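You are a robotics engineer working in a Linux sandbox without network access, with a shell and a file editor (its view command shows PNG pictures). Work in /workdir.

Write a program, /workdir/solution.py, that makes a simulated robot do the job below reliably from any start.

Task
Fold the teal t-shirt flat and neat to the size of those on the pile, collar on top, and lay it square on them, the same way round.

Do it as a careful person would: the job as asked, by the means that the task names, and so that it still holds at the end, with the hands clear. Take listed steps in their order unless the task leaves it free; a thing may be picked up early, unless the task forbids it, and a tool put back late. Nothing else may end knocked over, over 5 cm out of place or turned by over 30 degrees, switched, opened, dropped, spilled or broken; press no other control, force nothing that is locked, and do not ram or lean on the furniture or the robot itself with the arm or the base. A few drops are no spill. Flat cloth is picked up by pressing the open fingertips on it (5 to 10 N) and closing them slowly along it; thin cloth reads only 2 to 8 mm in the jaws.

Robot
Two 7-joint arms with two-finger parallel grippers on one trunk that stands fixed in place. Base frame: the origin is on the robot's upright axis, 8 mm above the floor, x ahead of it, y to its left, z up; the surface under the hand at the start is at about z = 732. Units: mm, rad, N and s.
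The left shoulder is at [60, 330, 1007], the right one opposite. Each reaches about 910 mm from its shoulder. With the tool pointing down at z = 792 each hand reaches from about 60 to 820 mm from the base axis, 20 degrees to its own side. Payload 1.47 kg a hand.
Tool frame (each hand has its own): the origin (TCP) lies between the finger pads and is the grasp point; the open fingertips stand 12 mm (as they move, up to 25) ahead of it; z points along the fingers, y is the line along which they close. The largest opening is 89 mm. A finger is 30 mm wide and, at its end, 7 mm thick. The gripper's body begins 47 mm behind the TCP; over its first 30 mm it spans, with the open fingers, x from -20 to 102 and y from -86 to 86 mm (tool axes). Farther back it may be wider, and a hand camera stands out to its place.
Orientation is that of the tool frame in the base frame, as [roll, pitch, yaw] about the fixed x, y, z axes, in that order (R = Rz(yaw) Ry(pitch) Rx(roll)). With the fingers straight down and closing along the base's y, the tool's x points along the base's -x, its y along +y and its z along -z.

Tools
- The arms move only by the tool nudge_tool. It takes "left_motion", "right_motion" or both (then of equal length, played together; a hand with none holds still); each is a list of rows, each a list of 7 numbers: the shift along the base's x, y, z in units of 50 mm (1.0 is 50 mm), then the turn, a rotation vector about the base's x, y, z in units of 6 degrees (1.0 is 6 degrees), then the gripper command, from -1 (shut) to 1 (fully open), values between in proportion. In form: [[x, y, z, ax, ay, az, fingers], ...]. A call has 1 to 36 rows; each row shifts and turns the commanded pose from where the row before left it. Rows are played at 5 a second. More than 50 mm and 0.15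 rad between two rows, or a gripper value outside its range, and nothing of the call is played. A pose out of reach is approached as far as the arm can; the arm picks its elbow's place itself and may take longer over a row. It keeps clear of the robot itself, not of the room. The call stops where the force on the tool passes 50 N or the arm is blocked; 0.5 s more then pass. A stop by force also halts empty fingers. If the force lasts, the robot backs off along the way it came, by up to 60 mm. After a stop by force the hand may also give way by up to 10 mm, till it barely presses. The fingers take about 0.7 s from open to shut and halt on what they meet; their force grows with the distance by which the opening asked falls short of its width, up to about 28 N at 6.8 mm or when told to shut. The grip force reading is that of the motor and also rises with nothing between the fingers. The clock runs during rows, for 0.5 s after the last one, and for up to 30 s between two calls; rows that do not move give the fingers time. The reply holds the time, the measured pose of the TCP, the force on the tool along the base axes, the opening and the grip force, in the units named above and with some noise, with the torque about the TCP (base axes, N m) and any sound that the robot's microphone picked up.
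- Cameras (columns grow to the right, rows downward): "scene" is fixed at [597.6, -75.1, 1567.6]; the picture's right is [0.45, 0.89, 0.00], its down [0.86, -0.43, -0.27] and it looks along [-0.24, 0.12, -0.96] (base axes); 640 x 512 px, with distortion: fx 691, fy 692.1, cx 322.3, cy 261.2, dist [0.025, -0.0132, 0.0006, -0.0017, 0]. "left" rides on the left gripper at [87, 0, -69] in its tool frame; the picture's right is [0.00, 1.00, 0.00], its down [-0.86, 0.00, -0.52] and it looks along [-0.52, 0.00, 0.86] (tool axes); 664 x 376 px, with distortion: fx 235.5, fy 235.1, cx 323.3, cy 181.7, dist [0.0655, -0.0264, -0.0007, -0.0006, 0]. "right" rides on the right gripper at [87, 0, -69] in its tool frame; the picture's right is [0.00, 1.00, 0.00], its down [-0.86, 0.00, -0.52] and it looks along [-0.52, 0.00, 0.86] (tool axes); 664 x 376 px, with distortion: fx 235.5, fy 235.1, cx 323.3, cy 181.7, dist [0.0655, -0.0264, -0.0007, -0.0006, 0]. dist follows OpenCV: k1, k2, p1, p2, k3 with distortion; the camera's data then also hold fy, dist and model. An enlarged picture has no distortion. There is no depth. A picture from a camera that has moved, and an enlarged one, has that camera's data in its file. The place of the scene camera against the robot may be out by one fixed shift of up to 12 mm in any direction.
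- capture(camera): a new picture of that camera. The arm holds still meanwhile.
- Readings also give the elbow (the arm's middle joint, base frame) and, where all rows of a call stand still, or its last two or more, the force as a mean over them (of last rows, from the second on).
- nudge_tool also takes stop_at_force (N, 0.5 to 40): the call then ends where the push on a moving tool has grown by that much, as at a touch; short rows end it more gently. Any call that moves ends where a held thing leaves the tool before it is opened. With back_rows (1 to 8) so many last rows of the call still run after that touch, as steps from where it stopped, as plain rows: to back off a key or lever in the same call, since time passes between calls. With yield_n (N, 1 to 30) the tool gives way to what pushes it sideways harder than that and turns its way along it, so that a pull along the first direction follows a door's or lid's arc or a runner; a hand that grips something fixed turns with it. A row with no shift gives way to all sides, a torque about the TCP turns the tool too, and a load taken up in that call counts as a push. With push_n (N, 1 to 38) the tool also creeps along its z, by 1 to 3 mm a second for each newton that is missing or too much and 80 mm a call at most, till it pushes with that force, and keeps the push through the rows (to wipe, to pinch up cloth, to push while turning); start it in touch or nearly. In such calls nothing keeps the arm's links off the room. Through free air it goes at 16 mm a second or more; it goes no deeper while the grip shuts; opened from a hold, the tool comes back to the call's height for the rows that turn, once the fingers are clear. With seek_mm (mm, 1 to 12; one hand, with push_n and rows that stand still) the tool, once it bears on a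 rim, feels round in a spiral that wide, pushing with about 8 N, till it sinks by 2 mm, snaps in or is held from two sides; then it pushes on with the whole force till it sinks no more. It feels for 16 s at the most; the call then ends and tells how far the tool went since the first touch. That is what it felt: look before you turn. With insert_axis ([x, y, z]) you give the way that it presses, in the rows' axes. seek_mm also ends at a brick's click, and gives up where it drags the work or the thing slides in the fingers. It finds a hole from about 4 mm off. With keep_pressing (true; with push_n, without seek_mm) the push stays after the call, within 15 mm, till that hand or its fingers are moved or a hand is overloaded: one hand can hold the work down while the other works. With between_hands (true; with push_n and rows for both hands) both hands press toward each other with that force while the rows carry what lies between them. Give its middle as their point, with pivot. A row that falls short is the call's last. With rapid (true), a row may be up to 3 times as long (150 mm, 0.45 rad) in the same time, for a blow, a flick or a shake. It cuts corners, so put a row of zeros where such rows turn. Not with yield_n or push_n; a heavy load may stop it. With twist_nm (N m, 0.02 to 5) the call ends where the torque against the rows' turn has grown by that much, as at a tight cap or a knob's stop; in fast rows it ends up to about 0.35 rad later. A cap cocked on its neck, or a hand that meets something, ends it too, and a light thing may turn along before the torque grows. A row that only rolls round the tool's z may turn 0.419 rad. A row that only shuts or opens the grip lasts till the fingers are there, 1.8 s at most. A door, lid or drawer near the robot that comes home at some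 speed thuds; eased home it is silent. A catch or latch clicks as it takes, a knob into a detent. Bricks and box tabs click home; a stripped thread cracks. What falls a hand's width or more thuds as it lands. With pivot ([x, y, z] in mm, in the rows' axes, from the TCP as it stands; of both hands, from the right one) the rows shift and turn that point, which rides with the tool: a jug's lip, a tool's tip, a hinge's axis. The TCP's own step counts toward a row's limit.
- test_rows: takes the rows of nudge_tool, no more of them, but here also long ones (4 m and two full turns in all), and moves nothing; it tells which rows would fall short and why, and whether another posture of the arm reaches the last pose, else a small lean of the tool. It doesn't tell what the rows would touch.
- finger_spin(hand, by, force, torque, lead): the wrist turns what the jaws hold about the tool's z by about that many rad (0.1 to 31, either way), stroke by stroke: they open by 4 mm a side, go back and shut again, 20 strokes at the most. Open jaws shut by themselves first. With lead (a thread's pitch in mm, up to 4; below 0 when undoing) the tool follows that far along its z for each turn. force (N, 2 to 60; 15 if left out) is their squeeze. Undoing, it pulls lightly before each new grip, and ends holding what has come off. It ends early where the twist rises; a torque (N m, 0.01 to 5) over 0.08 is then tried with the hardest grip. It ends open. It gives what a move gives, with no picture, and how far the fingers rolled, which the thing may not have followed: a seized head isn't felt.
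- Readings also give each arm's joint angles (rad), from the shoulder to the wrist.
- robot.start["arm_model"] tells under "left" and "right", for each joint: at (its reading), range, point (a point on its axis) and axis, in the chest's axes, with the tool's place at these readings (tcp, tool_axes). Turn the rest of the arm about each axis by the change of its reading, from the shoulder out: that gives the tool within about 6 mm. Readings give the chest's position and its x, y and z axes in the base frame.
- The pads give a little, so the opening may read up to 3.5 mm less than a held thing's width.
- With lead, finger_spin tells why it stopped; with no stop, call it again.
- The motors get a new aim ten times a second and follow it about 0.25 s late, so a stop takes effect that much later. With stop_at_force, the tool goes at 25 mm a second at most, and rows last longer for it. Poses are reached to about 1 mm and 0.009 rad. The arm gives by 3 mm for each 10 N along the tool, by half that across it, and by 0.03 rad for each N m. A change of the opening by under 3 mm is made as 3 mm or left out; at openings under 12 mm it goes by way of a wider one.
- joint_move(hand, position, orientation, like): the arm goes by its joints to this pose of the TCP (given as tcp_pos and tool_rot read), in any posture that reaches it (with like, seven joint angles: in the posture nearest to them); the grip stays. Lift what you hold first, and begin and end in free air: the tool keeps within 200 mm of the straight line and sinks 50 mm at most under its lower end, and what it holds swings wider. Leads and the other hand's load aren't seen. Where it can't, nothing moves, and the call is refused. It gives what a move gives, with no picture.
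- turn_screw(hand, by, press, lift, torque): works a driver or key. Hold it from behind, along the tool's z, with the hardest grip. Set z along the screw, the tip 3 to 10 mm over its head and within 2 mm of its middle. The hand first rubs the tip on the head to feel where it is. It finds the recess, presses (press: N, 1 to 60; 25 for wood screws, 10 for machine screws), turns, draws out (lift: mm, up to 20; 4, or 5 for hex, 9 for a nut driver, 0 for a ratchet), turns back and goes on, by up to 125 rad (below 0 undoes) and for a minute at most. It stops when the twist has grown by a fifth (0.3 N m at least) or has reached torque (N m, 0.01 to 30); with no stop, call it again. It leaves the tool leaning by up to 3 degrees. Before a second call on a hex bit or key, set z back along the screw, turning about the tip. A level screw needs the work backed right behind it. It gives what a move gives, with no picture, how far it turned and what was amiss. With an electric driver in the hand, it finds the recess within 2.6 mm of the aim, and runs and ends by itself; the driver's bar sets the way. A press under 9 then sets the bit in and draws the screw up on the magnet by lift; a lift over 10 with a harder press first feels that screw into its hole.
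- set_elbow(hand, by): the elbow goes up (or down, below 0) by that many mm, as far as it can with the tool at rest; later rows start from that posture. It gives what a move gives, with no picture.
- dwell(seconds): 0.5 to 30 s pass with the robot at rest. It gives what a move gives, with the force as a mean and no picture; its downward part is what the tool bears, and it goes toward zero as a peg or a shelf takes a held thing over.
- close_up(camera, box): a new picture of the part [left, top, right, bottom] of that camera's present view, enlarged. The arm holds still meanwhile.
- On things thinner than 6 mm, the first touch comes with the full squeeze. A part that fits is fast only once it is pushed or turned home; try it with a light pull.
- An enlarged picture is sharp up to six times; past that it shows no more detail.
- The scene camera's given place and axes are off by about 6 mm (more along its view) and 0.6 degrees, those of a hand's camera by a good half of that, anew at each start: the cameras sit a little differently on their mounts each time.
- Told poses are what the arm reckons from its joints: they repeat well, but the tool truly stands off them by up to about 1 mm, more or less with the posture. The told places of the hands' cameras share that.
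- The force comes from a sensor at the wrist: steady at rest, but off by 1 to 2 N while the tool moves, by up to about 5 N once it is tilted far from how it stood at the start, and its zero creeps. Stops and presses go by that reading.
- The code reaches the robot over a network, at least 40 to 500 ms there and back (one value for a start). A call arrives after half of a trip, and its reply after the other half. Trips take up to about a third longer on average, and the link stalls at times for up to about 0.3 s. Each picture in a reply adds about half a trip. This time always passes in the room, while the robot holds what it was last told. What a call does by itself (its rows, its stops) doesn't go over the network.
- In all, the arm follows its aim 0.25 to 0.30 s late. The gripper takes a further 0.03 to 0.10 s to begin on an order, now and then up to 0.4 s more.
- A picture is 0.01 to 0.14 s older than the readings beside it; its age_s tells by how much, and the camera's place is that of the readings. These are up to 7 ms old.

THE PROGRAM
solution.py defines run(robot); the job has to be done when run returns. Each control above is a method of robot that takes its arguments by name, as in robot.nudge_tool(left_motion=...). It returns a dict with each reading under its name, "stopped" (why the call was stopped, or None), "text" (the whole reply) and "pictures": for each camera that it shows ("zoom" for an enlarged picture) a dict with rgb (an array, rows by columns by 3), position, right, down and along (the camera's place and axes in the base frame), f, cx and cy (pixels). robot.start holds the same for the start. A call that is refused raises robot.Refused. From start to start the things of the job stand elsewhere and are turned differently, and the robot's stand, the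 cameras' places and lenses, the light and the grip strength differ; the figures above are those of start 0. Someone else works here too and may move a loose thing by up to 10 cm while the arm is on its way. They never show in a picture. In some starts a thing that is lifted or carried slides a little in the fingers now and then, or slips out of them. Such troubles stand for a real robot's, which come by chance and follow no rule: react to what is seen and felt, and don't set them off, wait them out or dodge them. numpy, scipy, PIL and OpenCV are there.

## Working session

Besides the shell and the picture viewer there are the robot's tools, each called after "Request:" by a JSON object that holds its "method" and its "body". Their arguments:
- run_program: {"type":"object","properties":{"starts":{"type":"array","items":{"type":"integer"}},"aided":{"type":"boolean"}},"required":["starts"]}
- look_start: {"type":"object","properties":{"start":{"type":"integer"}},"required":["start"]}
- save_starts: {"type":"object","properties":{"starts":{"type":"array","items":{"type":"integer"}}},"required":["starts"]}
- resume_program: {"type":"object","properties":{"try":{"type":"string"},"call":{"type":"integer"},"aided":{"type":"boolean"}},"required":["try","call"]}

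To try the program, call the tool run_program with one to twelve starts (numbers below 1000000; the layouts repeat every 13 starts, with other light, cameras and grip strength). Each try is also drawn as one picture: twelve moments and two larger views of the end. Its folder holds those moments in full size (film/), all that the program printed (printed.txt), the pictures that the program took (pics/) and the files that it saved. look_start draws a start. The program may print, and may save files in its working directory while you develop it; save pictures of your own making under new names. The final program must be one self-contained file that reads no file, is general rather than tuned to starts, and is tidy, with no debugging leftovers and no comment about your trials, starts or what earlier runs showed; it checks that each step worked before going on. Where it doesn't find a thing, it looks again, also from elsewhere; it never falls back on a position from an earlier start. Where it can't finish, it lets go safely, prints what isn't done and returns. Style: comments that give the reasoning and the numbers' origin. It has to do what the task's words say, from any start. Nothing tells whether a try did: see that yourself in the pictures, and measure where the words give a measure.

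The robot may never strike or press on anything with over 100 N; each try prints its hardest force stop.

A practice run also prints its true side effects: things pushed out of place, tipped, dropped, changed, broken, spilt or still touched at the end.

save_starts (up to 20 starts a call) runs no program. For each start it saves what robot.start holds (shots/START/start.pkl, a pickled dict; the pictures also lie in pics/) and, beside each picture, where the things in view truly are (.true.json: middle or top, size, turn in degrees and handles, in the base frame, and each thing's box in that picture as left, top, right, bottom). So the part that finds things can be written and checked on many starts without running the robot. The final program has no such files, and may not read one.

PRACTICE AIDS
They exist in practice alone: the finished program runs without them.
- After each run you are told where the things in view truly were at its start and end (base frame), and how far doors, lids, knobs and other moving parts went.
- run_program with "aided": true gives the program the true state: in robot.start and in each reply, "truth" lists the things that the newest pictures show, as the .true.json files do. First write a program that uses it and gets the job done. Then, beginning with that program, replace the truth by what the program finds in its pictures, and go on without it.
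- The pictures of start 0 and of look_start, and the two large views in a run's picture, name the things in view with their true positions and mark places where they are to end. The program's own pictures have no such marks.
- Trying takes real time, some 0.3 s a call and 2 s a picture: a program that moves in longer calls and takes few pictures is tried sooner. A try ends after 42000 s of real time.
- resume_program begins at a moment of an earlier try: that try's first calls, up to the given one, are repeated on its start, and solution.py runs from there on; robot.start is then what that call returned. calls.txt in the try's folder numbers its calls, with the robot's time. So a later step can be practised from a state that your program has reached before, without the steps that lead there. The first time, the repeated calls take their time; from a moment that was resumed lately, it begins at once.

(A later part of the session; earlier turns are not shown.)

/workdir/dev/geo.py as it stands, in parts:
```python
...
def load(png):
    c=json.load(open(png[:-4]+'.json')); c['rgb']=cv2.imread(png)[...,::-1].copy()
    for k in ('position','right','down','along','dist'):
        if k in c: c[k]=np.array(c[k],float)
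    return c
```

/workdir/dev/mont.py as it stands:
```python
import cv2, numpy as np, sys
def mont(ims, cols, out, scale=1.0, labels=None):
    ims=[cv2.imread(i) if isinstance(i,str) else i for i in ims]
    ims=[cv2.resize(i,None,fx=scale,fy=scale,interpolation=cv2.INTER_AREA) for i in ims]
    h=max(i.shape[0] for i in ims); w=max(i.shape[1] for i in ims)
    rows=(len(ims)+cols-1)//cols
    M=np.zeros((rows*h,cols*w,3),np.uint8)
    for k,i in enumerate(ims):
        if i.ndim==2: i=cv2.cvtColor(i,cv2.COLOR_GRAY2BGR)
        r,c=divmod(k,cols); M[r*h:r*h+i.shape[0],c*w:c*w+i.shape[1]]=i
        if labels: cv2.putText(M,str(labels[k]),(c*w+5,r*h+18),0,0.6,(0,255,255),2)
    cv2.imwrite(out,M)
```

Request:
{"method": "run_program", "body": {"starts": [0,1,5,6,7,12]}}

```text
start 0: the program ran to its end; ended at 116 s after 63 calls; force stops 0; side effects: none; picture: runs/004_start0/film.png
truly, at the start (base frame, mm): teal t-shirt middle [540.0, 31.0, 758.0], its own corners (two of the hem, then the upper outer ends) [[553.0, 16.0, 734.0], [552.0, 83.0, 734.0], [550.0, 125.0, 738.0], [562.0, -66.0, 733.0]], the middle of its top edge [597.0, 131.0, 734.0], 24% lying open; folded orange t-shirt middle [463.0, -245.0, 764.0], turned -102.0 degrees; folded white t-shirt middle [472.0, -248.0, 742.0], turned -104.0 degrees
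truly, at the end (base frame, mm): teal t-shirt middle [540.0, 31.0, 758.0], its own corners (two of the hem, then the upper outer ends) [[553.0, 16.0, 734.0], [552.0, 83.0, 734.0], [550.0, 125.0, 738.0], [562.0, -66.0, 733.0]], the middle of its top edge [597.0, 131.0, 734.0], 24% lying open; folded orange t-shirt middle [463.0, -245.0, 764.0], turned -102.0 degrees; folded white t-shirt middle [472.0, -248.0, 742.0], turned -104.0 degrees
5] F[-0.2, -0.2, 0.0] w88.7 g0.2  
[  59.8 sim   93.4] x20 l [681.0, 329.7, 763.7] F[-0.4, 0.5, 0.7] w39.7 g0.0 | r [559.8, -330.2, 1099.5] F[-0.3, -0.2, -0.2] w88.7 g0.1  stopped in row 15 (left hand): the force on the tool changed by as much as was asked; the commanded pose now lies on the row's line, as far along as the tool got
[  61.0 sim   94.6]    rest l [681.1, 329.4, 763.7] F[-0.2, 0.8, 1.1] w39.7 g0.0 | r [559.8, -330.2, 1099.5] F[-0.2, -0.3, -0.2] w88.7 g0.0  
[  61.8 sim   96.0]    +1 l [680.6, 329.5, 763.7] F[1.2, -0.2, 2.1] w39.7 g0.0 | r [559.8, -330.2, 1099.5] F[-0.2, -0.2, -0.2] w88.7 g0.1  
[  62.5 sim   97.2] move l [680.0, 329.9, 798.7] F[0.1, -0.1, -0.4] w39.7 g0.0 | r [559.9, -330.2, 1099.5] F[-0.3, -0.3, -0.2] w88.7 g0.1  
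[  63.4 sim   98.8] move l [680.2, 330.3, 799.4] F[-0.1, 0.0, -0.3] w39.7 g0.0 | r [559.8, -330.4, 1099.5] F[-0.4, -0.2, -0.1] w88.7 g0.0  
[  66.0 sim  102.5] x40 l [680.8, 328.9, 765.1] F[-0.3, -0.1, 1.6] w39.7 g0.1 | r [559.8, -330.2, 1099.5] F[-0.1, -0.1, -0.2] w88.7 g0.1  stopped in row 15 (left hand): the force on the tool changed by as much as was asked; the commanded pose now lies on the row's line, as far along as the tool got
[  66.8 sim  103.8]    rest l [680.8, 329.0, 765.1] F[0.2, -0.9, 2.4] w39.7 g0.0 | r [559.8, -330.2, 1099.5] F[-0.2, -0.1, -0.5] w88.7 g0.0  
[  67.8 sim  105.2]    +1 l [680.8, 329.0, 765.2] F[0.3, -0.9, 2.3] w39.7 g0.1 | r [559.8, -330.2, 1099.5] F[-0.2, -0.2, -0.3] w88.7 g0.1  
[  68.7 sim  106.4] move l [679.4, 330.8, 798.3] F[0.1, 0.0, -0.1] w39.7 g0.1 | r [559.9, -330.2, 1099.5] F[-0.2, -0.1, -0.3] w88.7 g0.1  
[  69.3 sim  107.4] move l [680.1, 330.5, 800.5] F[-0.1, 0.1, -0.3] w0.0 g22.4 | r [559.8, -330.2, 1099.5] F[-0.4, -0.1, -0.3] w88.7 g0.0  
[  72.0 sim  111.7] x40 l [679.5, 330.4, 754.1] F[0.2, 0.3, 0.7] w0.0 g23.2 | r [559.8, -330.2, 1099.5] F[-0.4, -0.2, -0.2] w88.7 g0.0  stopped in row 17 (left hand): the force on the tool changed by as much as was asked; the commanded pose now lies on the row's line, as far along as the tool got
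[  73.0 sim  113.0]    rest l [679.4, 330.4, 754.1] F[0.1, 0.0, 0.4] w0.0 g23.1 | r [559.8, -330.2, 1099.5] F[-0.4, -0.2, -0.4] w88.7 g0.0  
[  73.9 sim  114.4]    +1 l [679.4, 330.4, 754.0] F[-0.7, 0.2, 2.5] w0.0 g23.1 | r [559.8, -330.2, 1099.5] F[-0.5, -0.2, -0.4] w88.7 g0.0  
[  74.8 sim  115.8] move l [680.3, 329.8, 799.3] F[-0.1, 0.2, -0.2] w0.0 g22.6 | r [559.9, -330.1, 1099.5] F[-0.3, -0.3, -0.5] w88.7 g0.0  
wall 1799013280.9845772

start 1: the program ran to its end; ended at 103 s after 63 calls; force stops 0; side effects: none; picture: runs/004_start1/film.png
truly, at the start (base frame, mm): teal t-shirt middle [583.0, -67.0, 766.0], its own corners (two of the hem, then the upper outer ends) [[602.0, -67.0, 742.0], [549.0, -26.0, 742.0], [516.0, 0.0, 746.0], [671.0, -112.0, 741.0]], the middle of its top edge [541.0, 40.0, 742.0], 24% lying open; folded orange t-shirt middle [546.0, -301.0, 772.0], turned -60.0 degrees; folded white t-shirt middle [552.0, -295.0, 751.0], turned -62.0 degrees
truly, at the end (base frame, mm): teal t-shirt middle [583.0, -67.0, 766.0], its own corners (two of the hem, then the upper outer ends) [[602.0, -67.0, 742.0], [549.0, -26.0, 742.0], [516.0, 0.0, 746.0], [671.0, -112.0, 741.0]], the middle of its top edge [541.0, 40.0, 742.0], 24% lying open; folded orange t-shirt middle [546.0, -301.0, 772.0], turned -60.0 degrees; folded white t-shirt middle [552.0, -295.0, 751.0], turned -62.0 degrees
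 [559.6, -329.8, 1100.1] F[0.1, 0.1, -0.4] w88.8 g0.2  
[  55.1 sim   83.6] x20 l [680.0, 330.7, 771.6] F[-0.5, 0.4, 1.5] w39.6 g0.0 | r [559.7, -329.9, 1100.2] F[0.3, 0.2, -0.4] w88.8 g0.2  stopped in row 12 (left hand): the force on the tool changed by as much as was asked; the commanded pose now lies on the row's line, as far along as the tool got
[  55.7 sim   84.7]    rest l [680.0, 330.2, 771.3] F[-0.3, 0.6, 1.3] w39.6 g0.1 | r [559.7, -329.9, 1100.2] F[0.2, 0.3, -0.4] w88.8 g0.1  
[  56.4 sim   85.9]    +1 l [679.9, 330.0, 771.1] F[-0.4, 0.0, 2.3] w39.6 g0.1 | r [559.7, -329.9, 1100.2] F[0.2, 0.1, -0.3] w88.8 g0.0  
[  57.3 sim   86.9] move l [679.9, 330.4, 799.3] F[0.0, -0.1, 0.0] w39.6 g0.0 | r [559.8, -329.9, 1100.2] F[0.1, 0.1, -0.5] w88.8 g0.0  
[  58.1 sim   88.2] move l [679.8, 329.6, 799.7] F[-0.1, -0.2, -0.4] w39.6 g0.0 | r [559.8, -330.1, 1100.1] F[0.3, 0.0, -0.3] w88.8 g0.2  
[  59.8 sim   91.2] x40 l [679.6, 329.5, 773.0] F[-0.8, 0.3, 1.5] w39.6 g0.0 | r [559.7, -329.9, 1100.2] F[0.2, -0.2, -0.2] w88.8 g0.2  stopped in row 12 (left hand): the force on the tool changed by as much as was asked; the commanded pose now lies on the row's line, as far along as the tool got
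[  60.8 sim   92.2]    rest l [679.6, 329.6, 773.2] F[-1.0, 0.2, 1.9] w39.6 g0.0 | r [559.7, -329.9, 1100.2] F[0.1, 0.0, -0.1] w88.8 g0.0  
[  61.6 sim   93.5]    +1 l [679.7, 329.4, 772.9] F[-1.9, -0.7, 3.0] w40.0 g0.0 | r [559.7, -329.9, 1100.2] F[0.2, -0.1, -0.1] w88.8 g0.1  
[  62.2 sim   94.5] move l [680.3, 331.0, 798.9] F[-0.2, 0.0, 0.1] w39.6 g0.1 | r [559.7, -329.9, 1100.2] F[0.4, 0.1, -0.3] w88.8 g0.0  
[  63.1 sim   95.8] move l [679.7, 330.1, 799.7] F[-0.3, -0.1, -0.2] w0.0 g23.0 | r [559.8, -329.9, 1100.1] F[0.6, 0.1, -0.1] w88.8 g0.0  
[  65.3 sim   99.3] x40 l [679.7, 330.1, 761.8] F[-0.1, -0.2, 0.3] w0.0 g22.9 | r [559.7, -329.9, 1100.2] F[0.4, -0.2, -0.2] w88.8 g0.2  stopped in row 15 (left hand): the force on the tool changed by as much as was asked; the commanded pose now lies on the row's line, as far along as the tool got
[  66.2 sim  100.4]    rest l [679.7, 330.2, 761.9] F[-0.1, -0.1, 0.0] w0.0 g22.4 | r [559.8, -329.9, 1100.1] F[0.4, 0.1, -0.3] w88.8 g0.1  
[  67.0 sim  101.6]    +1 l [679.8, 330.1, 761.8] F[-0.7, 0.1, 2.5] w0.0 g22.4 | r [559.7, -330.0, 1100.2] F[0.4, -0.1, -0.1] w88.8 g0.0  
[  67.6 sim  102.6] move l [680.4, 329.3, 799.1] F[0.0, -0.2, 0.3] w0.0 g23.1 | r [559.8, -329.9, 1100.2] F[0.2, 0.0, -0.3] w88.8 g0.0  
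wall 1799013273.812038

start 5: the program ran to its end; ended at 105 s after 63 calls; force stops 0; side effects: none; picture: runs/004_start5/film.png
truly, at the start (base frame, mm): teal t-shirt middle [573.0, -106.0, 757.0], its own corners (two of the hem, then the upper outer ends) [[589.0, -116.0, 732.0], [568.0, -53.0, 732.0], [554.0, -13.0, 736.0], [622.0, -192.0, 732.0]], the middle of its top edge [597.0, 6.0, 733.0], 24% lying open; folded orange t-shirt middle [534.0, -350.0, 762.0], turned -83.0 degrees; folded white t-shirt middle [545.0, -343.0, 741.0], turned -85.0 degrees
truly, at the end (base frame, mm): teal t-shirt middle [573.0, -106.0, 757.0], its own corners (two of the hem, then the upper outer ends) [[589.0, -116.0, 732.0], [568.0, -53.0, 732.0], [554.0, -13.0, 736.0], [622.0, -192.0, 732.0]], the middle of its top edge [597.0, 6.0, 733.0], 24% lying open; folded orange t-shirt middle [534.0, -350.0, 762.0], turned -83.0 degrees; folded white t-shirt middle [545.0, -343.0, 741.0], turned -85.0 degrees
] w40.0 g0.1 | r [559.9, -330.1, 1100.2] F[-0.1, 0.4, 0.9] w88.9 g0.0  
[  55.3 sim   85.0] x20 l [680.8, 329.7, 762.2] F[-0.4, 0.8, 1.2] w39.5 g0.1 | r [559.9, -330.0, 1100.3] F[-0.1, 0.1, 1.0] w88.9 g0.0  stopped in row 16 (left hand): the force on the tool changed by as much as was asked; the commanded pose now lies on the row's line, as far along as the tool got
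[  56.0 sim   86.0]    rest l [680.9, 329.3, 762.2] F[-0.6, 0.2, 2.3] w39.5 g0.0 | r [559.9, -330.0, 1100.3] F[-0.2, 0.2, 1.0] w88.9 g0.0  
[  56.7 sim   87.2]    +1 l [680.9, 329.4, 762.2] F[-0.4, 0.2, 2.3] w39.5 g0.1 | r [559.9, -330.0, 1100.3] F[0.0, 0.3, 1.0] w88.9 g0.1  
[  57.5 sim   88.2] move l [679.8, 330.5, 799.2] F[0.0, 0.0, 0.1] w40.0 g0.1 | r [560.0, -330.0, 1100.3] F[0.1, 0.3, 1.2] w88.9 g0.1  
[  58.3 sim   89.5] move l [679.7, 330.2, 799.9] F[-0.3, 0.2, -0.1] w40.0 g0.0 | r [559.8, -330.2, 1100.3] F[-0.3, 0.2, 1.0] w88.9 g0.2  
[  60.2 sim   93.0] x40 l [680.3, 329.3, 764.1] F[0.1, 0.8, 1.5] w40.0 g0.2 | r [559.9, -329.9, 1100.3] F[-0.2, 0.2, 0.9] w88.9 g0.1  stopped in row 15 (left hand): the force on the tool changed by as much as was asked; the commanded pose now lies on the row's line, as far along as the tool got
[  61.4 sim   94.0]    rest l [679.8, 329.8, 764.8] F[1.0, 0.1, 2.4] w40.0 g0.1 | r [559.9, -330.0, 1100.3] F[-0.1, 0.3, 1.0] w88.9 g0.0  
[  62.1 sim   95.3]    +1 l [679.7, 329.1, 763.9] F[-0.2, -0.1, 3.6] w40.0 g0.1 | r [559.9, -330.0, 1100.3] F[-0.3, 0.2, 0.8] w88.9 g0.1  
[  62.7 sim   96.2] move l [680.3, 331.1, 798.6] F[-0.2, 0.2, 0.0] w40.0 g0.0 | r [560.0, -330.0, 1100.3] F[-0.2, 0.3, 1.1] w88.9 g0.0  
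[  63.3 sim   97.0] move l [679.7, 330.0, 799.8] F[-0.2, 0.2, 0.0] w0.0 g23.0 | r [559.9, -330.0, 1100.3] F[-0.2, 0.3, 1.0] w88.9 g0.1  
[  65.9 sim  101.2] x40 l [679.6, 329.9, 753.0] F[-0.7, 0.3, 0.9] w0.0 g22.8 | r [559.9, -330.0, 1100.3] F[-0.1, 0.1, 1.2] w88.9 g0.1  stopped in row 18 (left hand): the force on the tool changed by as much as was asked; the commanded pose now lies on the row's line, as far along as the tool got
[  66.8 sim  102.3]    rest l [679.6, 330.0, 753.1] F[-0.4, 0.1, 0.3] w0.0 g23.1 | r [559.9, -330.0, 1100.3] F[-0.2, 0.2, 1.2] w88.9 g0.0  
[  67.6 sim  103.5]    +1 l [679.6, 330.0, 753.0] F[-0.8, 0.4, 2.7] w0.0 g23.1 | r [559.9, -330.0, 1100.3] F[-0.3, 0.1, 1.3] w88.9 g0.1  
[  68.5 sim  104.6] move l [680.1, 330.3, 798.9] F[-0.4, 0.2, 0.3] w0.0 g22.9 | r [560.0, -329.9, 1100.3] F[0.0, 0.2, 1.2] w88.9 g0.0  
wall 1799013274.43154

start 6: the program ran to its end; ended at 100 s after 63 calls; force stops 0; side effects: none; picture: runs/004_start6/film.png
truly, at the start (base frame, mm): teal t-shirt middle [510.0, -10.0, 762.0], its own corners (two of the hem, then the upper outer ends) [[528.0, -14.0, 737.0], [487.0, 38.0, 737.0], [460.0, 71.0, 741.0], [585.0, -74.0, 737.0]], the middle of its top edge [494.0, 104.0, 737.0], 24% lying open; folded orange t-shirt middle [471.0, -217.0, 767.0], turned -106.0 degrees; folded white t-shirt middle [480.0, -214.0, 746.0], turned -108.0 degrees
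truly, at the end (base frame, mm): teal t-shirt middle [510.0, -10.0, 762.0], its own corners (two of the hem, then the upper outer ends) [[528.0, -14.0, 737.0], [487.0, 38.0, 737.0], [460.0, 71.0, 741.0], [585.0, -74.0, 737.0]], the middle of its top edge [494.0, 104.0, 737.0], 24% lying open; folded orange t-shirt middle [471.0, -217.0, 767.0], turned -106.0 degrees; folded white t-shirt middle [480.0, -214.0, 746.0], turned -108.0 degrees
0, -0.6, -0.3] w88.8 g0.1  
[  53.0 sim   80.7] x20 l [680.9, 329.2, 767.4] F[0.1, -0.1, 0.5] w39.7 g0.0 | r [559.9, -330.1, 1100.3] F[0.0, -0.5, -0.2] w88.8 g0.1  stopped in row 14 (left hand): the force on the tool changed by as much as was asked; the commanded pose now lies on the row's line, as far along as the tool got
[  53.6 sim   81.7]    rest l [680.7, 329.2, 767.4] F[0.3, -0.3, 0.9] w39.7 g0.1 | r [559.9, -330.0, 1100.3] F[0.0, -0.5, -0.2] w88.8 g0.0  
[  54.4 sim   82.9]    +1 l [680.7, 329.1, 767.3] F[-0.6, -0.3, 2.0] w39.7 g0.0 | r [559.8, -330.1, 1100.3] F[0.0, -0.4, 0.0] w88.8 g0.1  
[  55.4 sim   83.9] move l [680.5, 330.4, 798.5] F[-0.1, -0.5, 0.0] w39.7 g0.1 | r [559.9, -330.1, 1100.3] F[0.0, -0.6, -0.1] w88.8 g0.1  
[  56.1 sim   85.1] move l [679.1, 331.2, 800.2] F[-0.9, -0.3, -0.6] w39.7 g0.0 | r [559.9, -330.1, 1100.4] F[-0.3, -0.6, -0.2] w88.8 g0.0  
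[  58.0 sim   88.4] x40 l [680.0, 329.6, 769.4] F[-0.9, -0.6, 1.2] w39.7 g0.0 | r [559.9, -330.1, 1100.3] F[-0.3, -0.8, -0.2] w88.8 g0.0  stopped in row 14 (left hand): the force on the tool changed by as much as was asked; the commanded pose now lies on the row's line, as far along as the tool got
[  58.8 sim   89.4]    rest l [679.5, 329.7, 769.3] F[0.3, -1.2, 1.7] w39.7 g0.1 | r [559.9, -330.1, 1100.3] F[-0.4, -0.8, -0.3] w88.8 g0.0  
[  59.6 sim   90.6]    +1 l [679.4, 329.4, 768.5] F[-0.9, -1.5, 2.8] w39.7 g0.1 | r [559.8, -330.1, 1100.3] F[-0.3, -0.7, -0.3] w88.8 g0.1  
[  60.3 sim   91.5] move l [679.7, 330.4, 798.8] F[-0.7, -0.6, -0.5] w39.7 g0.0 | r [559.9, -330.1, 1100.3] F[-0.2, -0.7, -0.3] w88.8 g0.1  
[  61.0 sim   92.5] move l [680.3, 330.6, 800.3] F[-0.9, -0.9, -0.8] w0.0 g23.0 | r [559.9, -330.1, 1100.3] F[-0.3, -0.6, -0.2] w88.8 g0.1  
[  63.6 sim   96.5] x40 l [680.0, 330.5, 758.0] F[-1.0, -0.7, 0.4] w0.0 g22.6 | r [559.9, -330.0, 1100.3] F[-0.4, -0.7, -0.3] w88.8 g0.0  stopped in row 17 (left hand): the force on the tool changed by as much as was asked; the commanded pose now lies on the row's line, as far along as the tool got
[  64.4 sim   97.5]    rest l [680.0, 330.5, 758.0] F[-0.9, -0.6, -0.3] w0.0 g22.9 | r [559.9, -330.1, 1100.3] F[-0.4, -0.8, -0.3] w88.8 g0.0  
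[  65.3 sim   98.7]    +1 l [680.1, 330.5, 758.0] F[-1.7, -0.4, 2.0] w0.0 g23.1 | r [559.8, -330.1, 1100.4] F[-0.4, -0.7, -0.2] w88.8 g0.0  
[  66.1 sim   99.7] move l [680.0, 329.8, 798.9] F[-1.1, -0.5, -0.7] w0.0 g22.5 | r [559.9, -330.1, 1100.3] F[-0.3, -0.7, -0.3] w88.8 g0.0  
wall 1799013272.336519

start 7: the program ran to its end; ended at 106 s after 63 calls; force stops 0; side effects: none; picture: runs/004_start7/film.png
truly, at the start (base frame, mm): teal t-shirt middle [517.0, -64.0, 771.0], its own corners (two of the hem, then the upper outer ends) [[534.0, -74.0, 747.0], [510.0, -11.0, 747.0], [495.0, 28.0, 751.0], [570.0, -148.0, 746.0]], the middle of its top edge [537.0, 49.0, 747.0], 24% lying open; folded orange t-shirt middle [613.0, -346.0, 777.0], turned -68.0 degrees; folded white t-shirt middle [621.0, -339.0, 756.0], turned -70.0 degrees
truly, at the end (base frame, mm): teal t-shirt middle [517.0, -64.0, 771.0], its own corners (two of the hem, then the upper outer ends) [[534.0, -74.0, 747.0], [510.0, -11.0, 747.0], [495.0, 28.0, 751.0], [570.0, -148.0, 746.0]], the middle of its top edge [537.0, 49.0, 747.0], 24% lying open; folded orange t-shirt middle [613.0, -346.0, 777.0], turned -68.0 degrees; folded white t-shirt middle [621.0, -339.0, 756.0], turned -70.0 degrees
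9.6 g0.0 | r [559.5, -329.8, 1100.2] F[0.2, 0.2, -0.3] w88.8 g0.0  
[  55.6 sim   85.6] x20 l [680.3, 329.6, 776.5] F[0.3, 0.8, 1.4] w39.6 g0.0 | r [559.6, -329.8, 1100.4] F[0.3, 0.2, -0.3] w88.8 g0.0  stopped in row 11 (left hand): the force on the tool changed by as much as was asked; the commanded pose now lies on the row's line, as far along as the tool got
[  56.6 sim   86.8]    rest l [680.5, 329.9, 776.6] F[-0.7, -0.7, 3.3] w39.6 g0.0 | r [559.5, -329.9, 1100.4] F[0.3, 0.2, -0.3] w88.8 g0.1  
[  57.4 sim   88.2]    +1 l [680.5, 329.6, 776.4] F[-0.1, -1.0, 3.8] w39.6 g0.2 | r [559.5, -329.9, 1100.4] F[0.2, 0.3, -0.3] w88.8 g0.1  
[  58.1 sim   89.4] move l [680.2, 330.5, 799.6] F[0.3, 0.1, 0.7] w39.6 g0.1 | r [559.6, -329.8, 1100.4] F[0.2, 0.3, -0.3] w88.8 g0.0  
[  58.9 sim   90.8] move l [679.3, 329.9, 799.6] F[1.2, 0.0, -0.1] w39.6 g0.0 | r [559.6, -329.9, 1100.4] F[0.3, 0.3, -0.3] w88.8 g0.1  
[  60.7 sim   93.7] x40 l [680.0, 329.4, 779.1] F[0.6, -0.5, 1.7] w39.6 g0.1 | r [559.6, -329.9, 1100.4] F[0.4, 0.3, -0.4] w88.8 g0.0  stopped in row 10 (left hand): the force on the tool changed by as much as was asked; the commanded pose now lies on the row's line, as far along as the tool got
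[  61.4 sim   94.9]    rest l [679.9, 329.2, 778.7] F[1.0, -1.3, 2.6] w39.6 g0.1 | r [559.6, -329.9, 1100.4] F[0.3, 0.1, -0.3] w88.8 g0.0  
[  62.4 sim   96.3]    +1 l [679.9, 329.2, 777.9] F[0.5, -1.3, 3.6] w39.6 g0.1 | r [559.5, -329.9, 1100.4] F[0.3, 0.2, -0.3] w88.8 g0.0  
[  63.4 sim   97.5] move l [679.3, 330.6, 799.0] F[0.8, -0.3, 0.1] w39.6 g0.0 | r [559.6, -329.9, 1100.3] F[0.2, 0.2, -0.3] w88.8 g0.1  
[  64.3 sim   99.0] move l [680.3, 330.1, 799.7] F[0.9, -0.2, 0.1] w0.0 g23.2 | r [559.6, -329.8, 1100.3] F[0.3, 0.1, -0.3] w88.8 g0.1  
[  66.5 sim  102.5] x40 l [680.7, 329.8, 767.4] F[1.1, 0.0, 0.6] w0.0 g22.9 | r [559.6, -329.9, 1100.3] F[0.4, 0.1, -0.3] w88.8 g0.1  stopped in row 14 (left hand): the force on the tool changed by as much as was asked; the commanded pose now lies on the row's line, as far along as the tool got
[  67.7 sim  103.7]    rest l [680.7, 330.0, 767.4] F[1.2, -0.2, 0.3] w0.0 g22.7 | r [559.6, -329.9, 1100.3] F[0.2, 0.1, -0.5] w88.8 g0.1  
[  68.6 sim  105.2]    +1 l [680.6, 330.0, 767.3] F[0.2, 0.1, 2.7] w0.0 g22.4 | r [559.6, -329.9, 1100.4] F[0.4, 0.2, -0.4] w88.8 g0.1  
[  69.3 sim  106.3] move l [679.5, 330.6, 798.9] F[0.9, -0.4, 0.1] w0.0 g22.5 | r [559.6, -329.9, 1100.4] F[0.2, 0.3, -0.2] w88.8 g0.0  
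wall 1799013275.6373954

start 12: the program ran to its end; ended at 107 s after 63 calls; force stops 0; side effects: none; picture: runs/004_start12/film.png
truly, at the start (base frame, mm): teal t-shirt middle [543.0, 49.0, 770.0], its own corners (two of the hem, then the upper outer ends) [[555.0, 35.0, 745.0], [551.0, 101.0, 746.0], [547.0, 143.0, 750.0], [569.0, -47.0, 745.0]], the middle of its top edge [594.0, 152.0, 746.0], 24% lying open; folded orange t-shirt middle [557.0, -343.0, 775.0], turned -83.0 degrees; folded white t-shirt middle [568.0, -331.0, 754.0], turned -85.0 degrees
truly, at the end (base frame, mm): teal t-shirt middle [543.0, 49.0, 770.0], its own corners (two of the hem, then the upper outer ends) [[555.0, 35.0, 745.0], [551.0, 101.0, 746.0], [547.0, 143.0, 750.0], [569.0, -47.0, 745.0]], the middle of its top edge [594.0, 152.0, 746.0], 24% lying open; folded orange t-shirt middle [557.0, -343.0, 775.0], turned -83.0 degrees; folded white t-shirt middle [568.0, -331.0, 754.0], turned -85.0 degrees
[560.1, -329.9, 1100.3] F[0.4, -0.8, -0.4] w88.9 g0.0  
[  55.7 sim   86.1] x20 l [680.1, 329.9, 775.6] F[0.1, 0.6, 0.8] w39.9 g0.0 | r [560.1, -329.8, 1100.4] F[0.4, -0.6, -0.2] w88.9 g0.0  stopped in row 10 (left hand): the force on the tool changed by as much as was asked; the commanded pose now lies on the row's line, as far along as the tool got
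[  56.4 sim   87.3]    rest l [680.2, 329.6, 775.6] F[0.0, 0.8, 0.9] w39.9 g0.2 | r [560.1, -329.8, 1100.4] F[0.4, -0.6, -0.2] w88.9 g0.0  
[  57.2 sim   88.7]    +1 l [680.2, 329.5, 775.5] F[-0.5, 0.6, 2.5] w39.9 g0.0 | r [560.1, -329.8, 1100.5] F[0.4, -0.6, -0.3] w88.9 g0.1  
[  58.1 sim   89.8] move l [679.4, 330.9, 799.1] F[-0.1, 0.3, 0.2] w39.9 g0.0 | r [560.2, -329.8, 1100.4] F[0.3, -0.6, -0.1] w88.9 g0.0  
[  59.0 sim   91.3] move l [680.4, 329.7, 799.6] F[-0.1, 0.2, 0.0] w39.9 g0.2 | r [560.1, -330.1, 1100.4] F[0.4, -0.4, -0.5] w88.9 g0.0  
[  60.7 sim   94.3] x40 l [681.0, 328.6, 778.0] F[0.0, -0.5, 2.3] w39.9 g0.1 | r [560.1, -330.0, 1100.4] F[0.3, -0.3, -0.5] w88.9 g0.1  stopped in row 11 (left hand): the force on the tool changed by as much as was asked; the commanded pose now lies on the row's line, as far along as the tool got
[  61.7 sim   95.4]    rest l [680.5, 328.6, 777.7] F[0.2, -0.8, 2.8] w39.9 g0.0 | r [560.1, -330.0, 1100.5] F[0.4, -0.3, -0.2] w88.9 g0.1  
[  62.6 sim   96.8]    +1 l [680.6, 328.3, 777.2] F[0.1, -1.4, 3.5] w40.3 g0.2 | r [560.0, -330.0, 1100.5] F[0.3, -0.5, -0.5] w88.9 g0.1  
[  63.3 sim   97.9] move l [679.1, 330.9, 798.1] F[0.3, 0.5, 0.0] w39.9 g0.0 | r [560.1, -330.0, 1100.4] F[0.5, -0.3, -0.5] w88.9 g0.0  
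[  64.2 sim   99.5] move l [680.9, 330.2, 800.4] F[-0.2, 0.4, 0.2] w0.0 g16.5 | r [560.1, -329.9, 1100.4] F[0.4, -0.3, -0.3] w88.9 g0.1  
[  66.8 sim  103.1] x40 l [680.5, 330.4, 766.1] F[-0.2, 0.4, 0.6] w0.0 g16.7 | r [560.1, -329.9, 1100.4] F[0.3, -0.4, -0.3] w88.9 g0.1  stopped in row 14 (left hand): the force on the tool changed by as much as was asked; the commanded pose now lies on the row's line, as far along as the tool got
[  67.6 sim  104.3]    rest l [680.5, 330.4, 766.1] F[-0.2, 0.3, 0.2] w0.0 g16.7 | r [560.1, -329.9, 1100.4] F[0.3, -0.3, -0.4] w88.9 g0.1  
[  68.5 sim  105.7]    +1 l [680.5, 330.4, 766.1] F[-0.8, 0.4, 2.5] w0.0 g17.1 | r [560.0, -329.9, 1100.5] F[0.4, -0.3, -0.4] w88.9 g0.1  
[  69.6 sim  106.8] move l [679.7, 329.9, 799.0] F[0.1, 0.0, 0.2] w0.0 g17.2 | r [560.1, -329.9, 1100.4] F[0.3, -0.7, -0.4] w88.9 g0.0  
wall 1799013274.3654683
```

```bash
cd /workdir; head -12 runs/004_start0/printed.txt | cut -c1-1300; grep -A2 -E "\] (v|y..|x..) l" runs/004_start0/printed.txt | cut -d'|' -f1 | cut -c19- | grep -v -E "rest|^$"; ls runs/004_start0/pics
```

```text
wall 1799013206.1860738
{'stopped': None, 'text': 'left hand would fall short: row 3 (row 3: the arm is stretched; short by 308.0 mm and 0.0 rad; no clear posture reaches the last pose from here)', 'left hand would fall short': 'row 3 (row 3: the arm is stretched; short by 308.0 mm and 0.0 rad; no clear posture reaches the last pose from here)', 'pictures': {}}
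{'stopped': None, 'text': 'left hand would fall short: row 2, 3 (row 2: the arm would meet the other arm; short by 61.0 mm and 0.0 rad; another posture of the arm reaches the last pose)', 'left hand would fall short': 'row 2, 3 (row 2: the arm would meet the other arm; short by 61.0 mm and 0.0 rad; another posture of the arm reaches the last pose)', 'pictures': {}}
{'stopped': None, 'text': 'every row is in reach', 'every row is in reach': '', 'pictures': {}}
[   3.6 sim    4.6] jm l [560.4, 330.2, 999.4] F[-0.1, -0.1, 0.0] w88.7 g0.0 | r [458.7, -187.0, 1058.1] F[-0.1, -0.1, 0.1] w88.7 g0.1  
[0.035, 0.086, -0.037, 1.847, 0.002, 1.213, -0.003]
[   5.9 sim    8.5] jm l [560.3, 330.0, 999.4] F[0.1, 0.2, 0.0] w88.7 g0.2 | r [560.1, -330.2, 1099.7] F[-0.4, -0.2, 0.0] w88.7 g0.0  
[0.574, -0.274, -0.506, 2.046, -0.19, 0.941, 0.14]
[   7.0] cap right None
{'position': array([ 611.3, -329.9, 1196.8]), 'right': array([ 1.e-03, -1.e+00,  5.e-04]), 'down': array([-9.900e-01, -9.000e-04,  1.412e-01]), 'along': array([-1.412e-01, -7.000e-04, -9.900e-01]), 'f': 448.8, 'cx': 319.4, 'cy': 246.8, 'age_s': 0.109, 'rgb': (377, 664, 3)}
{'position': array([ 611.3, -330. , 1196.8]), 'right': array([ 1.1e-03, -1.0e+00,  5.0e-04]), 'down': array([-0.99  , -0.001 ,  0.1411]), 'along': array([-1.411e-01, -7.000e-04, -9.900e-01]), 'f': 225.2, 'cx': 314.7, 'cy': 178.7, 'age_s': 0.109, 'rgb': (377, 664, 3)}
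[   9.5 sim   11.9] move l [679.4, 330.2, 800.2] F[0.4, -0.1, -0.2] w0.0 g22.8 | r [559.8, -330.2, 1099.5] F[-0.4, -0.1, -0.2] w88.7 g0.0  
] v l [680.2, 330.1, 757.0] F[0.0, 0.1, 0.1] w0.0 g22.3 
]    +1 l [680.3, 330.0, 757.0] F[-0.4, 0.1, 2.1] w0.0 g22.1 
] v l [680.2, 330.0, 757.7] F[0.0, 0.0, 0.1] w20.1 g0.1 
]    +1 l [680.3, 329.9, 757.6] F[-0.1, 0.2, 2.1] w20.1 g0.0 
] v l [681.1, 329.7, 756.5] F[0.1, 0.1, 0.1] w40.0 g0.1 
]    +1 l [681.1, 329.7, 756.5] F[-0.2, -0.1, 2.1] w40.0 g0.0 
] v l [680.7, 329.9, 753.5] F[0.1, -0.1, 0.4] w60.1 g0.2 
]    +1 l [680.8, 329.9, 753.4] F[-0.1, 0.0, 2.1] w60.1 g0.6 
] v l [680.0, 329.8, 744.9] F[0.1, -0.1, 0.1] w88.7 g0.1 
]    +1 l [680.2, 329.8, 744.9] F[0.0, -0.2, 1.8] w88.7 g0.4 
] y15 l [680.9, 330.6, 760.8] F[-0.2, -0.5, 0.0] w19.5 g0.0 
]    +1 l [681.0, 330.6, 760.7] F[-0.4, -0.5, 2.1] w19.5 g0.0 
] y30 l [680.0, 329.7, 761.9] F[-0.1, 0.0, -0.3] w19.5 g0.1 
]    +1 l [680.2, 329.7, 761.9] F[-0.2, -0.1, 2.3] w19.5 g0.0 
] y45 l [680.5, 328.7, 760.8] F[-0.3, -0.4, 0.0] w19.5 g0.1 
]    +1 l [680.7, 328.8, 760.8] F[-0.5, -0.3, 2.0] w19.5 g0.1 
] x20 l [681.0, 329.7, 763.7] F[-0.4, 0.5, 0.7] w39.7 g0.0 
]    +1 l [680.6, 329.5, 763.7] F[1.2, -0.2, 2.1] w39.7 g0.0 
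] x40 l [680.8, 328.9, 765.1] F[-0.3, -0.1, 1.6] w39.7 g0.1 
]    +1 l [680.8, 329.0, 765.2] F[0.3, -0.9, 2.3] w39.7 g0.1 
] x40 l [679.5, 330.4, 754.1] F[0.2, 0.3, 0.7] w0.0 g23.2 
]    +1 l [679.4, 330.4, 754.0] F[-0.7, 0.2, 2.5] w0.0 g23.1 
000_left.json
000_left.png
000_right.json
000_right.png
000_scene.json
000_scene.png
007_right.json
007_right.png
008_zoom.json
008_zoom.png
009_zoom.json
009_zoom.png
```

```bash
cd /workdir; mkdir -p src; cat > src/00_head.py <<'E'
import cv2
import numpy as np
from scipy import ndimage, optimize
from scipy.spatial import cKDTree
from scipy.spatial.transform import Rotation

HANDS = ("left", "right")
OTHER = {"left": "right", "right": "left"}
UP = np.array([0.0, 0.0, 1.0])


class Setback(Exception):
    """A step did not work; the shirt can be taken up again from where it lies."""


class GiveUp(Exception):
    """The job cannot be finished."""


# ------------------------------------------------------------------ geometry

def norm(v):
    return np.linalg.norm(v, axis=-1)


def unit(v):
    return np.asarray(v, float) / max(norm(v), 1e-9)


def direction(angle):
    return np.stack([np.cos(angle), np.sin(angle)], -1)


def bearing(v):
    v = np.asarray(v)
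    return np.arctan2(v[..., 1], v[..., 0])


def wrap(angle):
    return (angle + np.pi) % (2 * np.pi) - np.pi


def leftward(v):
    """v turned by a quarter turn, anticlockwise as seen from above."""
    v = np.asarray(v)
    return np.stack([-v[..., 1], v[..., 0]], -1)


def turn(axis, angle):
    return Rotation.from_rotvec(np.asarray(axis, float) * angle).as_matrix()


def turn_between(start, end):
    return Rotation.from_matrix(end @ start.T).as_rotvec()


def swing(towards, angle):
    """The turn that swings downward-pointing fingertips towards a level direction."""
    return turn([towards[1], -towards[0], 0.0], angle)


def tool(heading, lean=0.0):
    """Fingers down, camera side towards heading, tips swung that way by lean."""
    return swing(direction(heading), lean) @ turn(UP, heading) @ np.diag([1.0, -1.0, -1.0])


E
cat > src/05_dbg.py <<'E'
import time as _time, pickle as _pickle
_T0 = _time.time()
_DBG = dict(n=0, calls=0, sim=0.0, truth=None)
def log(*a):
    with open('log.txt', 'a') as f:
        with np.printoptions(precision=2, suppress=True, linewidth=200):
            print(f"[{_time.time()-_T0:5.0f} {_DBG['sim']:5.1f} c{_DBG['calls']}]", *[np.round(x).astype(int).tolist() if isinstance(x, np.ndarray) and x.size and np.abs(x).max() > 20 else (round(float(x), 2) if isinstance(x, (float, np.floating)) else x) for x in a], file=f)
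def note(reply):
    _DBG['calls'] += 1
    _DBG['sim'] = reply.get('time', _DBG['sim'])
    for t in reply.get('truth') or []:
        if 'teal' in t['name']: _DBG['truth'] = t
        if 'orange' in t['name']: _DBG['pile'] = t
def dump(name, obj):
    _pickle.dump(obj, open(name + '.pkl', 'wb'))
def show(name, top, rgb, lines=(), points=()):
    im = np.ascontiguousarray(rgb[..., ::-1]).copy()
    for l in lines:
        cv2.polylines(im, [np.round(top.pixel(np.asarray(l)[..., :2])).astype(np.int32)], True, (0, 255, 255), 1)
    for p in points:
        cv2.circle(im, tuple(int(v) for v in np.round(top.pixel(np.asarray(p)[:2]))), 4, (255, 0, 255), 1)
    t = _DBG['truth']
    if t:
        for p, c in zip(t['own_corners'] + [t['neck']], [(0, 0, 255), (0, 0, 255), (255, 0, 0), (255, 0, 0), (255, 255, 255)]):
            cv2.circle(im, tuple(int(v) for v in np.round(top.pixel(np.array(p[:2])))), 2, c, -1)
        log('truth', name, {k: v for k, v in t.items() if k not in ('name', 'box')})
    _DBG['n'] += 1
    cv2.imwrite(f"v{_DBG['n']:02d}_{name}.jpg", im.transpose(1, 0, 2)[::-1, ::-1], [cv2.IMWRITE_JPEG_QUALITY, 92])


E
cat > src/10_see.py <<'E'
# ------------------------------------------------------------------- pictures

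def project(picture, points):
    """Pixels of base-frame points; far outside the picture for points that it cannot show."""
    rel = np.asarray(points, np.float32) - np.float32(picture["position"])
    depth = rel @ np.float32(picture["along"])
    x, y = (np.clip(rel @ np.float32(picture[axis]) / np.maximum(depth, 1), -2, 2) for axis in ("right", "down"))
    k1, k2, p1, p2, k3 = (float(k) for k in picture.get("dist", np.zeros(5)))
    r2 = x * x + y * y
    gain = 1 + r2 * (k1 + r2 * (k2 + r2 * k3))
    u = picture["cx"] + picture["f"] * (x * gain + 2 * p1 * x * y + p2 * (r2 + 2 * x * x))
    v = picture["cy"] + picture.get("fy", picture["f"]) * (y * gain + p1 * (r2 + 2 * y * y) + 2 * p2 * x * y)
    pixels = np.stack([u, v], -1).astype(np.float32)
    pixels[(depth < 1) | (r2 > 3)] = -1e4  # past the picture's corners the lens model folds back
    return pixels


def rays(picture, pixels):
    """Base-frame directions of sight through pixels."""
    matrix = np.array([[picture["f"], 0, picture["cx"]],
                       [0, picture.get("fy", picture["f"]), picture["cy"]], [0, 0, 1]])
    flat = cv2.undistortPoints(np.array(pixels, float).reshape(-1, 1, 2), matrix,
                               np.array(picture.get("dist", np.zeros(5)), float))[:, 0]
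    return flat @ np.array([picture["right"], picture["down"]]) + picture["along"]


def on_plane(picture, pixels, z):
    """Where the sight lines through pixels meet the level plane at height z."""
    sight = rays(picture, pixels)
    eye = np.asarray(picture["position"])
    return (eye + sight * ((z - eye[2]) / np.minimum(sight[:, 2:], -1e-3)))[:, :2]


def meeting_point(eyes, sights):
    """The point nearest to several sight lines, and how far the worst of them misses it."""
    across = [np.eye(3) - np.outer(unit(s), unit(s)) for s in sights]
    point = np.linalg.lstsq(sum(across), sum(a @ e for a, e in zip(across, eyes)), rcond=None)[0]
    return point, max(norm(a @ (point - e)) for a, e in zip(across, eyes))


def tealness(rgb):
    """How far red falls short of green and blue: about 0.6 on teal, 0 on grey, in any light."""
    red, green, blue = cv2.split(cv2.GaussianBlur(rgb, (3, 3), 0.7).astype(np.float32))
    score = (np.minimum(green, blue) - red) / (np.maximum(green, blue) + 8)
    return np.where((blue > 0.6 * green) & (blue < 1.35 * green), score, 0)


TEAL = 0.22  # a pixel that is half shirt and half (brighter) table scores about this


def disc(radius):
    return cv2.getStructuringElement(cv2.MORPH_ELLIPSE, (2 * int(radius) + 1,) * 2)


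def opened(mask, radius):
    return cv2.morphologyEx(mask.astype(np.uint8), cv2.MORPH_OPEN, disc(radius)) > 0


def grown(mask, radius):
    return cv2.dilate(mask.astype(np.uint8), disc(radius)) > 0


def largest(mask):
    count, labels, stats, _ = cv2.connectedComponentsWithStats(mask.astype(np.uint8))
    return labels == 1 + np.argmax(stats[1:, cv2.CC_STAT_AREA]) if count > 1 else mask.astype(bool)


def middle_pixel(mask):
    return np.argwhere(mask).mean(0)[::-1]


class Top:
    """A square grid on a level plane, on which pictures are laid as if seen from straight above."""

    def __init__(self, centre, half, pitch):
        self.pitch = pitch
        self.size = int(2 * half / pitch)
        self.origin = np.asarray(centre[:2], float) - half
        steps = np.arange(self.size, dtype=np.float32)
        self.xy = self.point(np.stack(np.meshgrid(steps, steps), -1)).astype(np.float32)

    def point(self, pixel):
        return self.origin + np.asarray(pixel) * self.pitch

    def pixel(self, point):
        return (np.asarray(point) - self.origin) / self.pitch

    def lay(self, picture, z, *images):
        pixels = project(picture, np.dstack([self.xy, np.full(self.xy.shape[:2], z, np.float32)]))
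        return [cv2.remap(image, pixels, None, cv2.INTER_LINEAR) for image in images]

    def read(self, image, points):
        index = np.clip(np.rint(self.pixel(points)).astype(int), 0, self.size - 1)
        return image[index[..., 1], index[..., 0]]

    def fill(self, polygon):
        mask = np.zeros((self.size, self.size), np.uint8)
        cv2.fillPoly(mask, [np.rint(self.pixel(polygon) * 16).astype(np.int32)], 1, shift=4)
        return mask > 0

    def outline(self, mask):
        """The mask's outer edge, anticlockwise as seen from above."""
        found = cv2.findContours(mask.astype(np.uint8), cv2.RETR_EXTERNAL, cv2.CHAIN_APPROX_NONE)[0]
        edge = max(found, key=cv2.contourArea)
        return self.point(edge[::1 if cv2.contourArea(edge, True) > 0 else -1, 0])

    def depth(self, mask):
        """Distance to the mask's edge in mm: above zero inside, below outside."""
        inside, outside = (cv2.distanceTransform(m.astype(np.uint8), cv2.DIST_L2, 5) for m in (mask, ~mask))
        return np.where(mask, inside - 0.5, 0.5 - outside) * self.pitch

    def area(self, mask):
        return mask.sum() * self.pitch ** 2


def table_pixels(rgb, shirt, clear):
    """The smooth patch round the shirt that has the colour of the shirt's surroundings."""
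    shade = np.log(cv2.GaussianBlur(rgb, (0, 0), 1.5).astype(np.float32) + 8)
    ring = grown(shirt, 22) & ~grown(shirt, 10) & clear
    if not ring.any():
        return ring
    change = shade - np.median(shade[ring], 0)
    light = change.mean(2)
    slope = np.hypot(*np.gradient(light))
    # Lamps and lens change the brightness across the top by far more than its tint, but slowly.
    alike = (norm(change - light[..., None]) < 0.05) & (np.abs(light) < 0.5) & (slope < 0.015) & clear
    labels = cv2.connectedComponents(opened(alike, 4).astype(np.uint8))[1]
    votes = np.bincount(labels[ring], minlength=2)[1:]
    return labels == 1 + np.argmax(votes) if votes.any() else np.zeros_like(ring)


E
cat > dev/t_table.py <<'E'
import sys,pickle,json; sys.path.insert(0,'dev')
from mont import mont
for f in ('00_head','10_see'): exec(open(f'src/{f}.py').read())
ims=[]
for i in range(20):
    d=pickle.load(open(f'shots/{i}/start.pkl','rb'))
    t=json.load(open(f'shots/{i}/pics/000_scene.true.json'))['things'][0]
    E=[];S=[]
    for c in ('right','left','scene'):
        p=d['pictures'][c]; tl=tealness(p['rgb']); sh=largest(opened(tl>TEAL,2))
        if sh.sum()>1500 and not (sh[0].any() or sh[-1].any() or sh[:,0].any() or sh[:,-1].any()):
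            E.append(p['position']);S.append(rays(p,middle_pixel(sh))[0])
        if c=='scene': continue
        tb=table_pixels(p['rgb'],sh,np.ones_like(sh))
        im=p['rgb'][...,::-1].copy(); im[tb]=im[tb]*[0.5,0.5,1]; im[tl>TEAL]=(255,255,0)
        ims.append(im)
        if tb.any(): print(i,c,np.percentile(tl[sh],[5,50]).round(2),np.percentile(tl[tb],[50,99.9]).round(2),end=' ')
    if len(E)>1:
        P,m=meeting_point(E,S); print((P-t['centre']).round(),round(m))
    else: print()
mont(ims,6,'view/o.png',0.45,[i//2 for i in range(40)])
E
python3 dev/t_table.py
```

```text
0 right [0.29 0.43] [-0.05 -0.03] 0 left [0.31 0.45] [-0.04 -0.02] [-10.  -3.  -3.] 6
1 right [0.29 0.41] [-0.08 -0.05] 1 left [0.29 0.43] [-0.07 -0.04] [-22.   5.  -6.] 2
2 right [0.27 0.38] [-0.14 -0.1 ] 
3 right [0.3  0.46] [-0.03  0.  ] 3 left [0.28 0.43] [-0.06 -0.02] 
4 right [0.31 0.46] [-0.01  0.01] 4 left [0.31 0.48] [-0.02 -0.01] [-17.   2.  -4.] 6
5 right [0.3  0.44] [-0.03  0.  ] 5 left [0.31 0.46] [-0.02  0.01] [-20.   2.  -5.] 5
6 right [0.31 0.44] [-0.04 -0.02] 6 left [0.28 0.43] [-0.07 -0.04] [-19.  -2. -15.] 9
7 right [0.34 0.51] [0.03 0.05] 7 left [0.35 0.52] [0.05 0.07] [-12.   5.  -9.] 10
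8 right [0.25 0.35] [-0.13 -0.09] 8 left [0.26 0.36] [-0.16 -0.11] [ -6.   9. -21.] 3
9 right [0.25 0.35] [-0.12 -0.07] 9 left [0.3  0.44] [-0.03  0.01] [-27.   2.   5.] 8
10 right [0.25 0.36] [-0.11 -0.08] 10 left [0.26 0.37] [-0.13 -0.09] [-18.   1.  -3.] 4
11 right [0.34 0.5 ] [0.02 0.04] 11 left [0.27 0.4 ] [-0.14 -0.08] [-22.   0.  -9.] 4
12 right [0.32 0.47] [0.02 0.04] 12 left [0.34 0.52] [0.04 0.06] [ -8.   4. -14.] 14
13 right [0.31 0.45] [-0.02  0.01] 13 left [0.37 0.53] [0.05 0.07] [ -7.  18. -24.] 3
14 right [0.28 0.39] [-0.09 -0.06] 14 left [0.27 0.4 ] [-0.1  -0.06] [-24.   5.  -3.] 5
15 right [0.28 0.4 ] [-0.09 -0.06] 
16 right [0.29 0.42] [-0.06 -0.01] 16 left [0.3  0.45] [-0.04  0.  ] [-17.   3.  -4.] 5
17 right [0.27 0.38] [-0.08 -0.03] 17 left [0.3  0.47] [-0.01  0.02] [-19.   9. -11.] 8
18 right [0.26 0.37] [-0.13 -0.1 ] 18 left [0.3  0.45] [-0.04 -0.02] [-21.   6.  -7.] 3
19 right [0.33 0.48] [-0.    0.02] 19 left [0.33 0.5 ] [-0.02  0.  ] [-23.   3.   6.] 7
```

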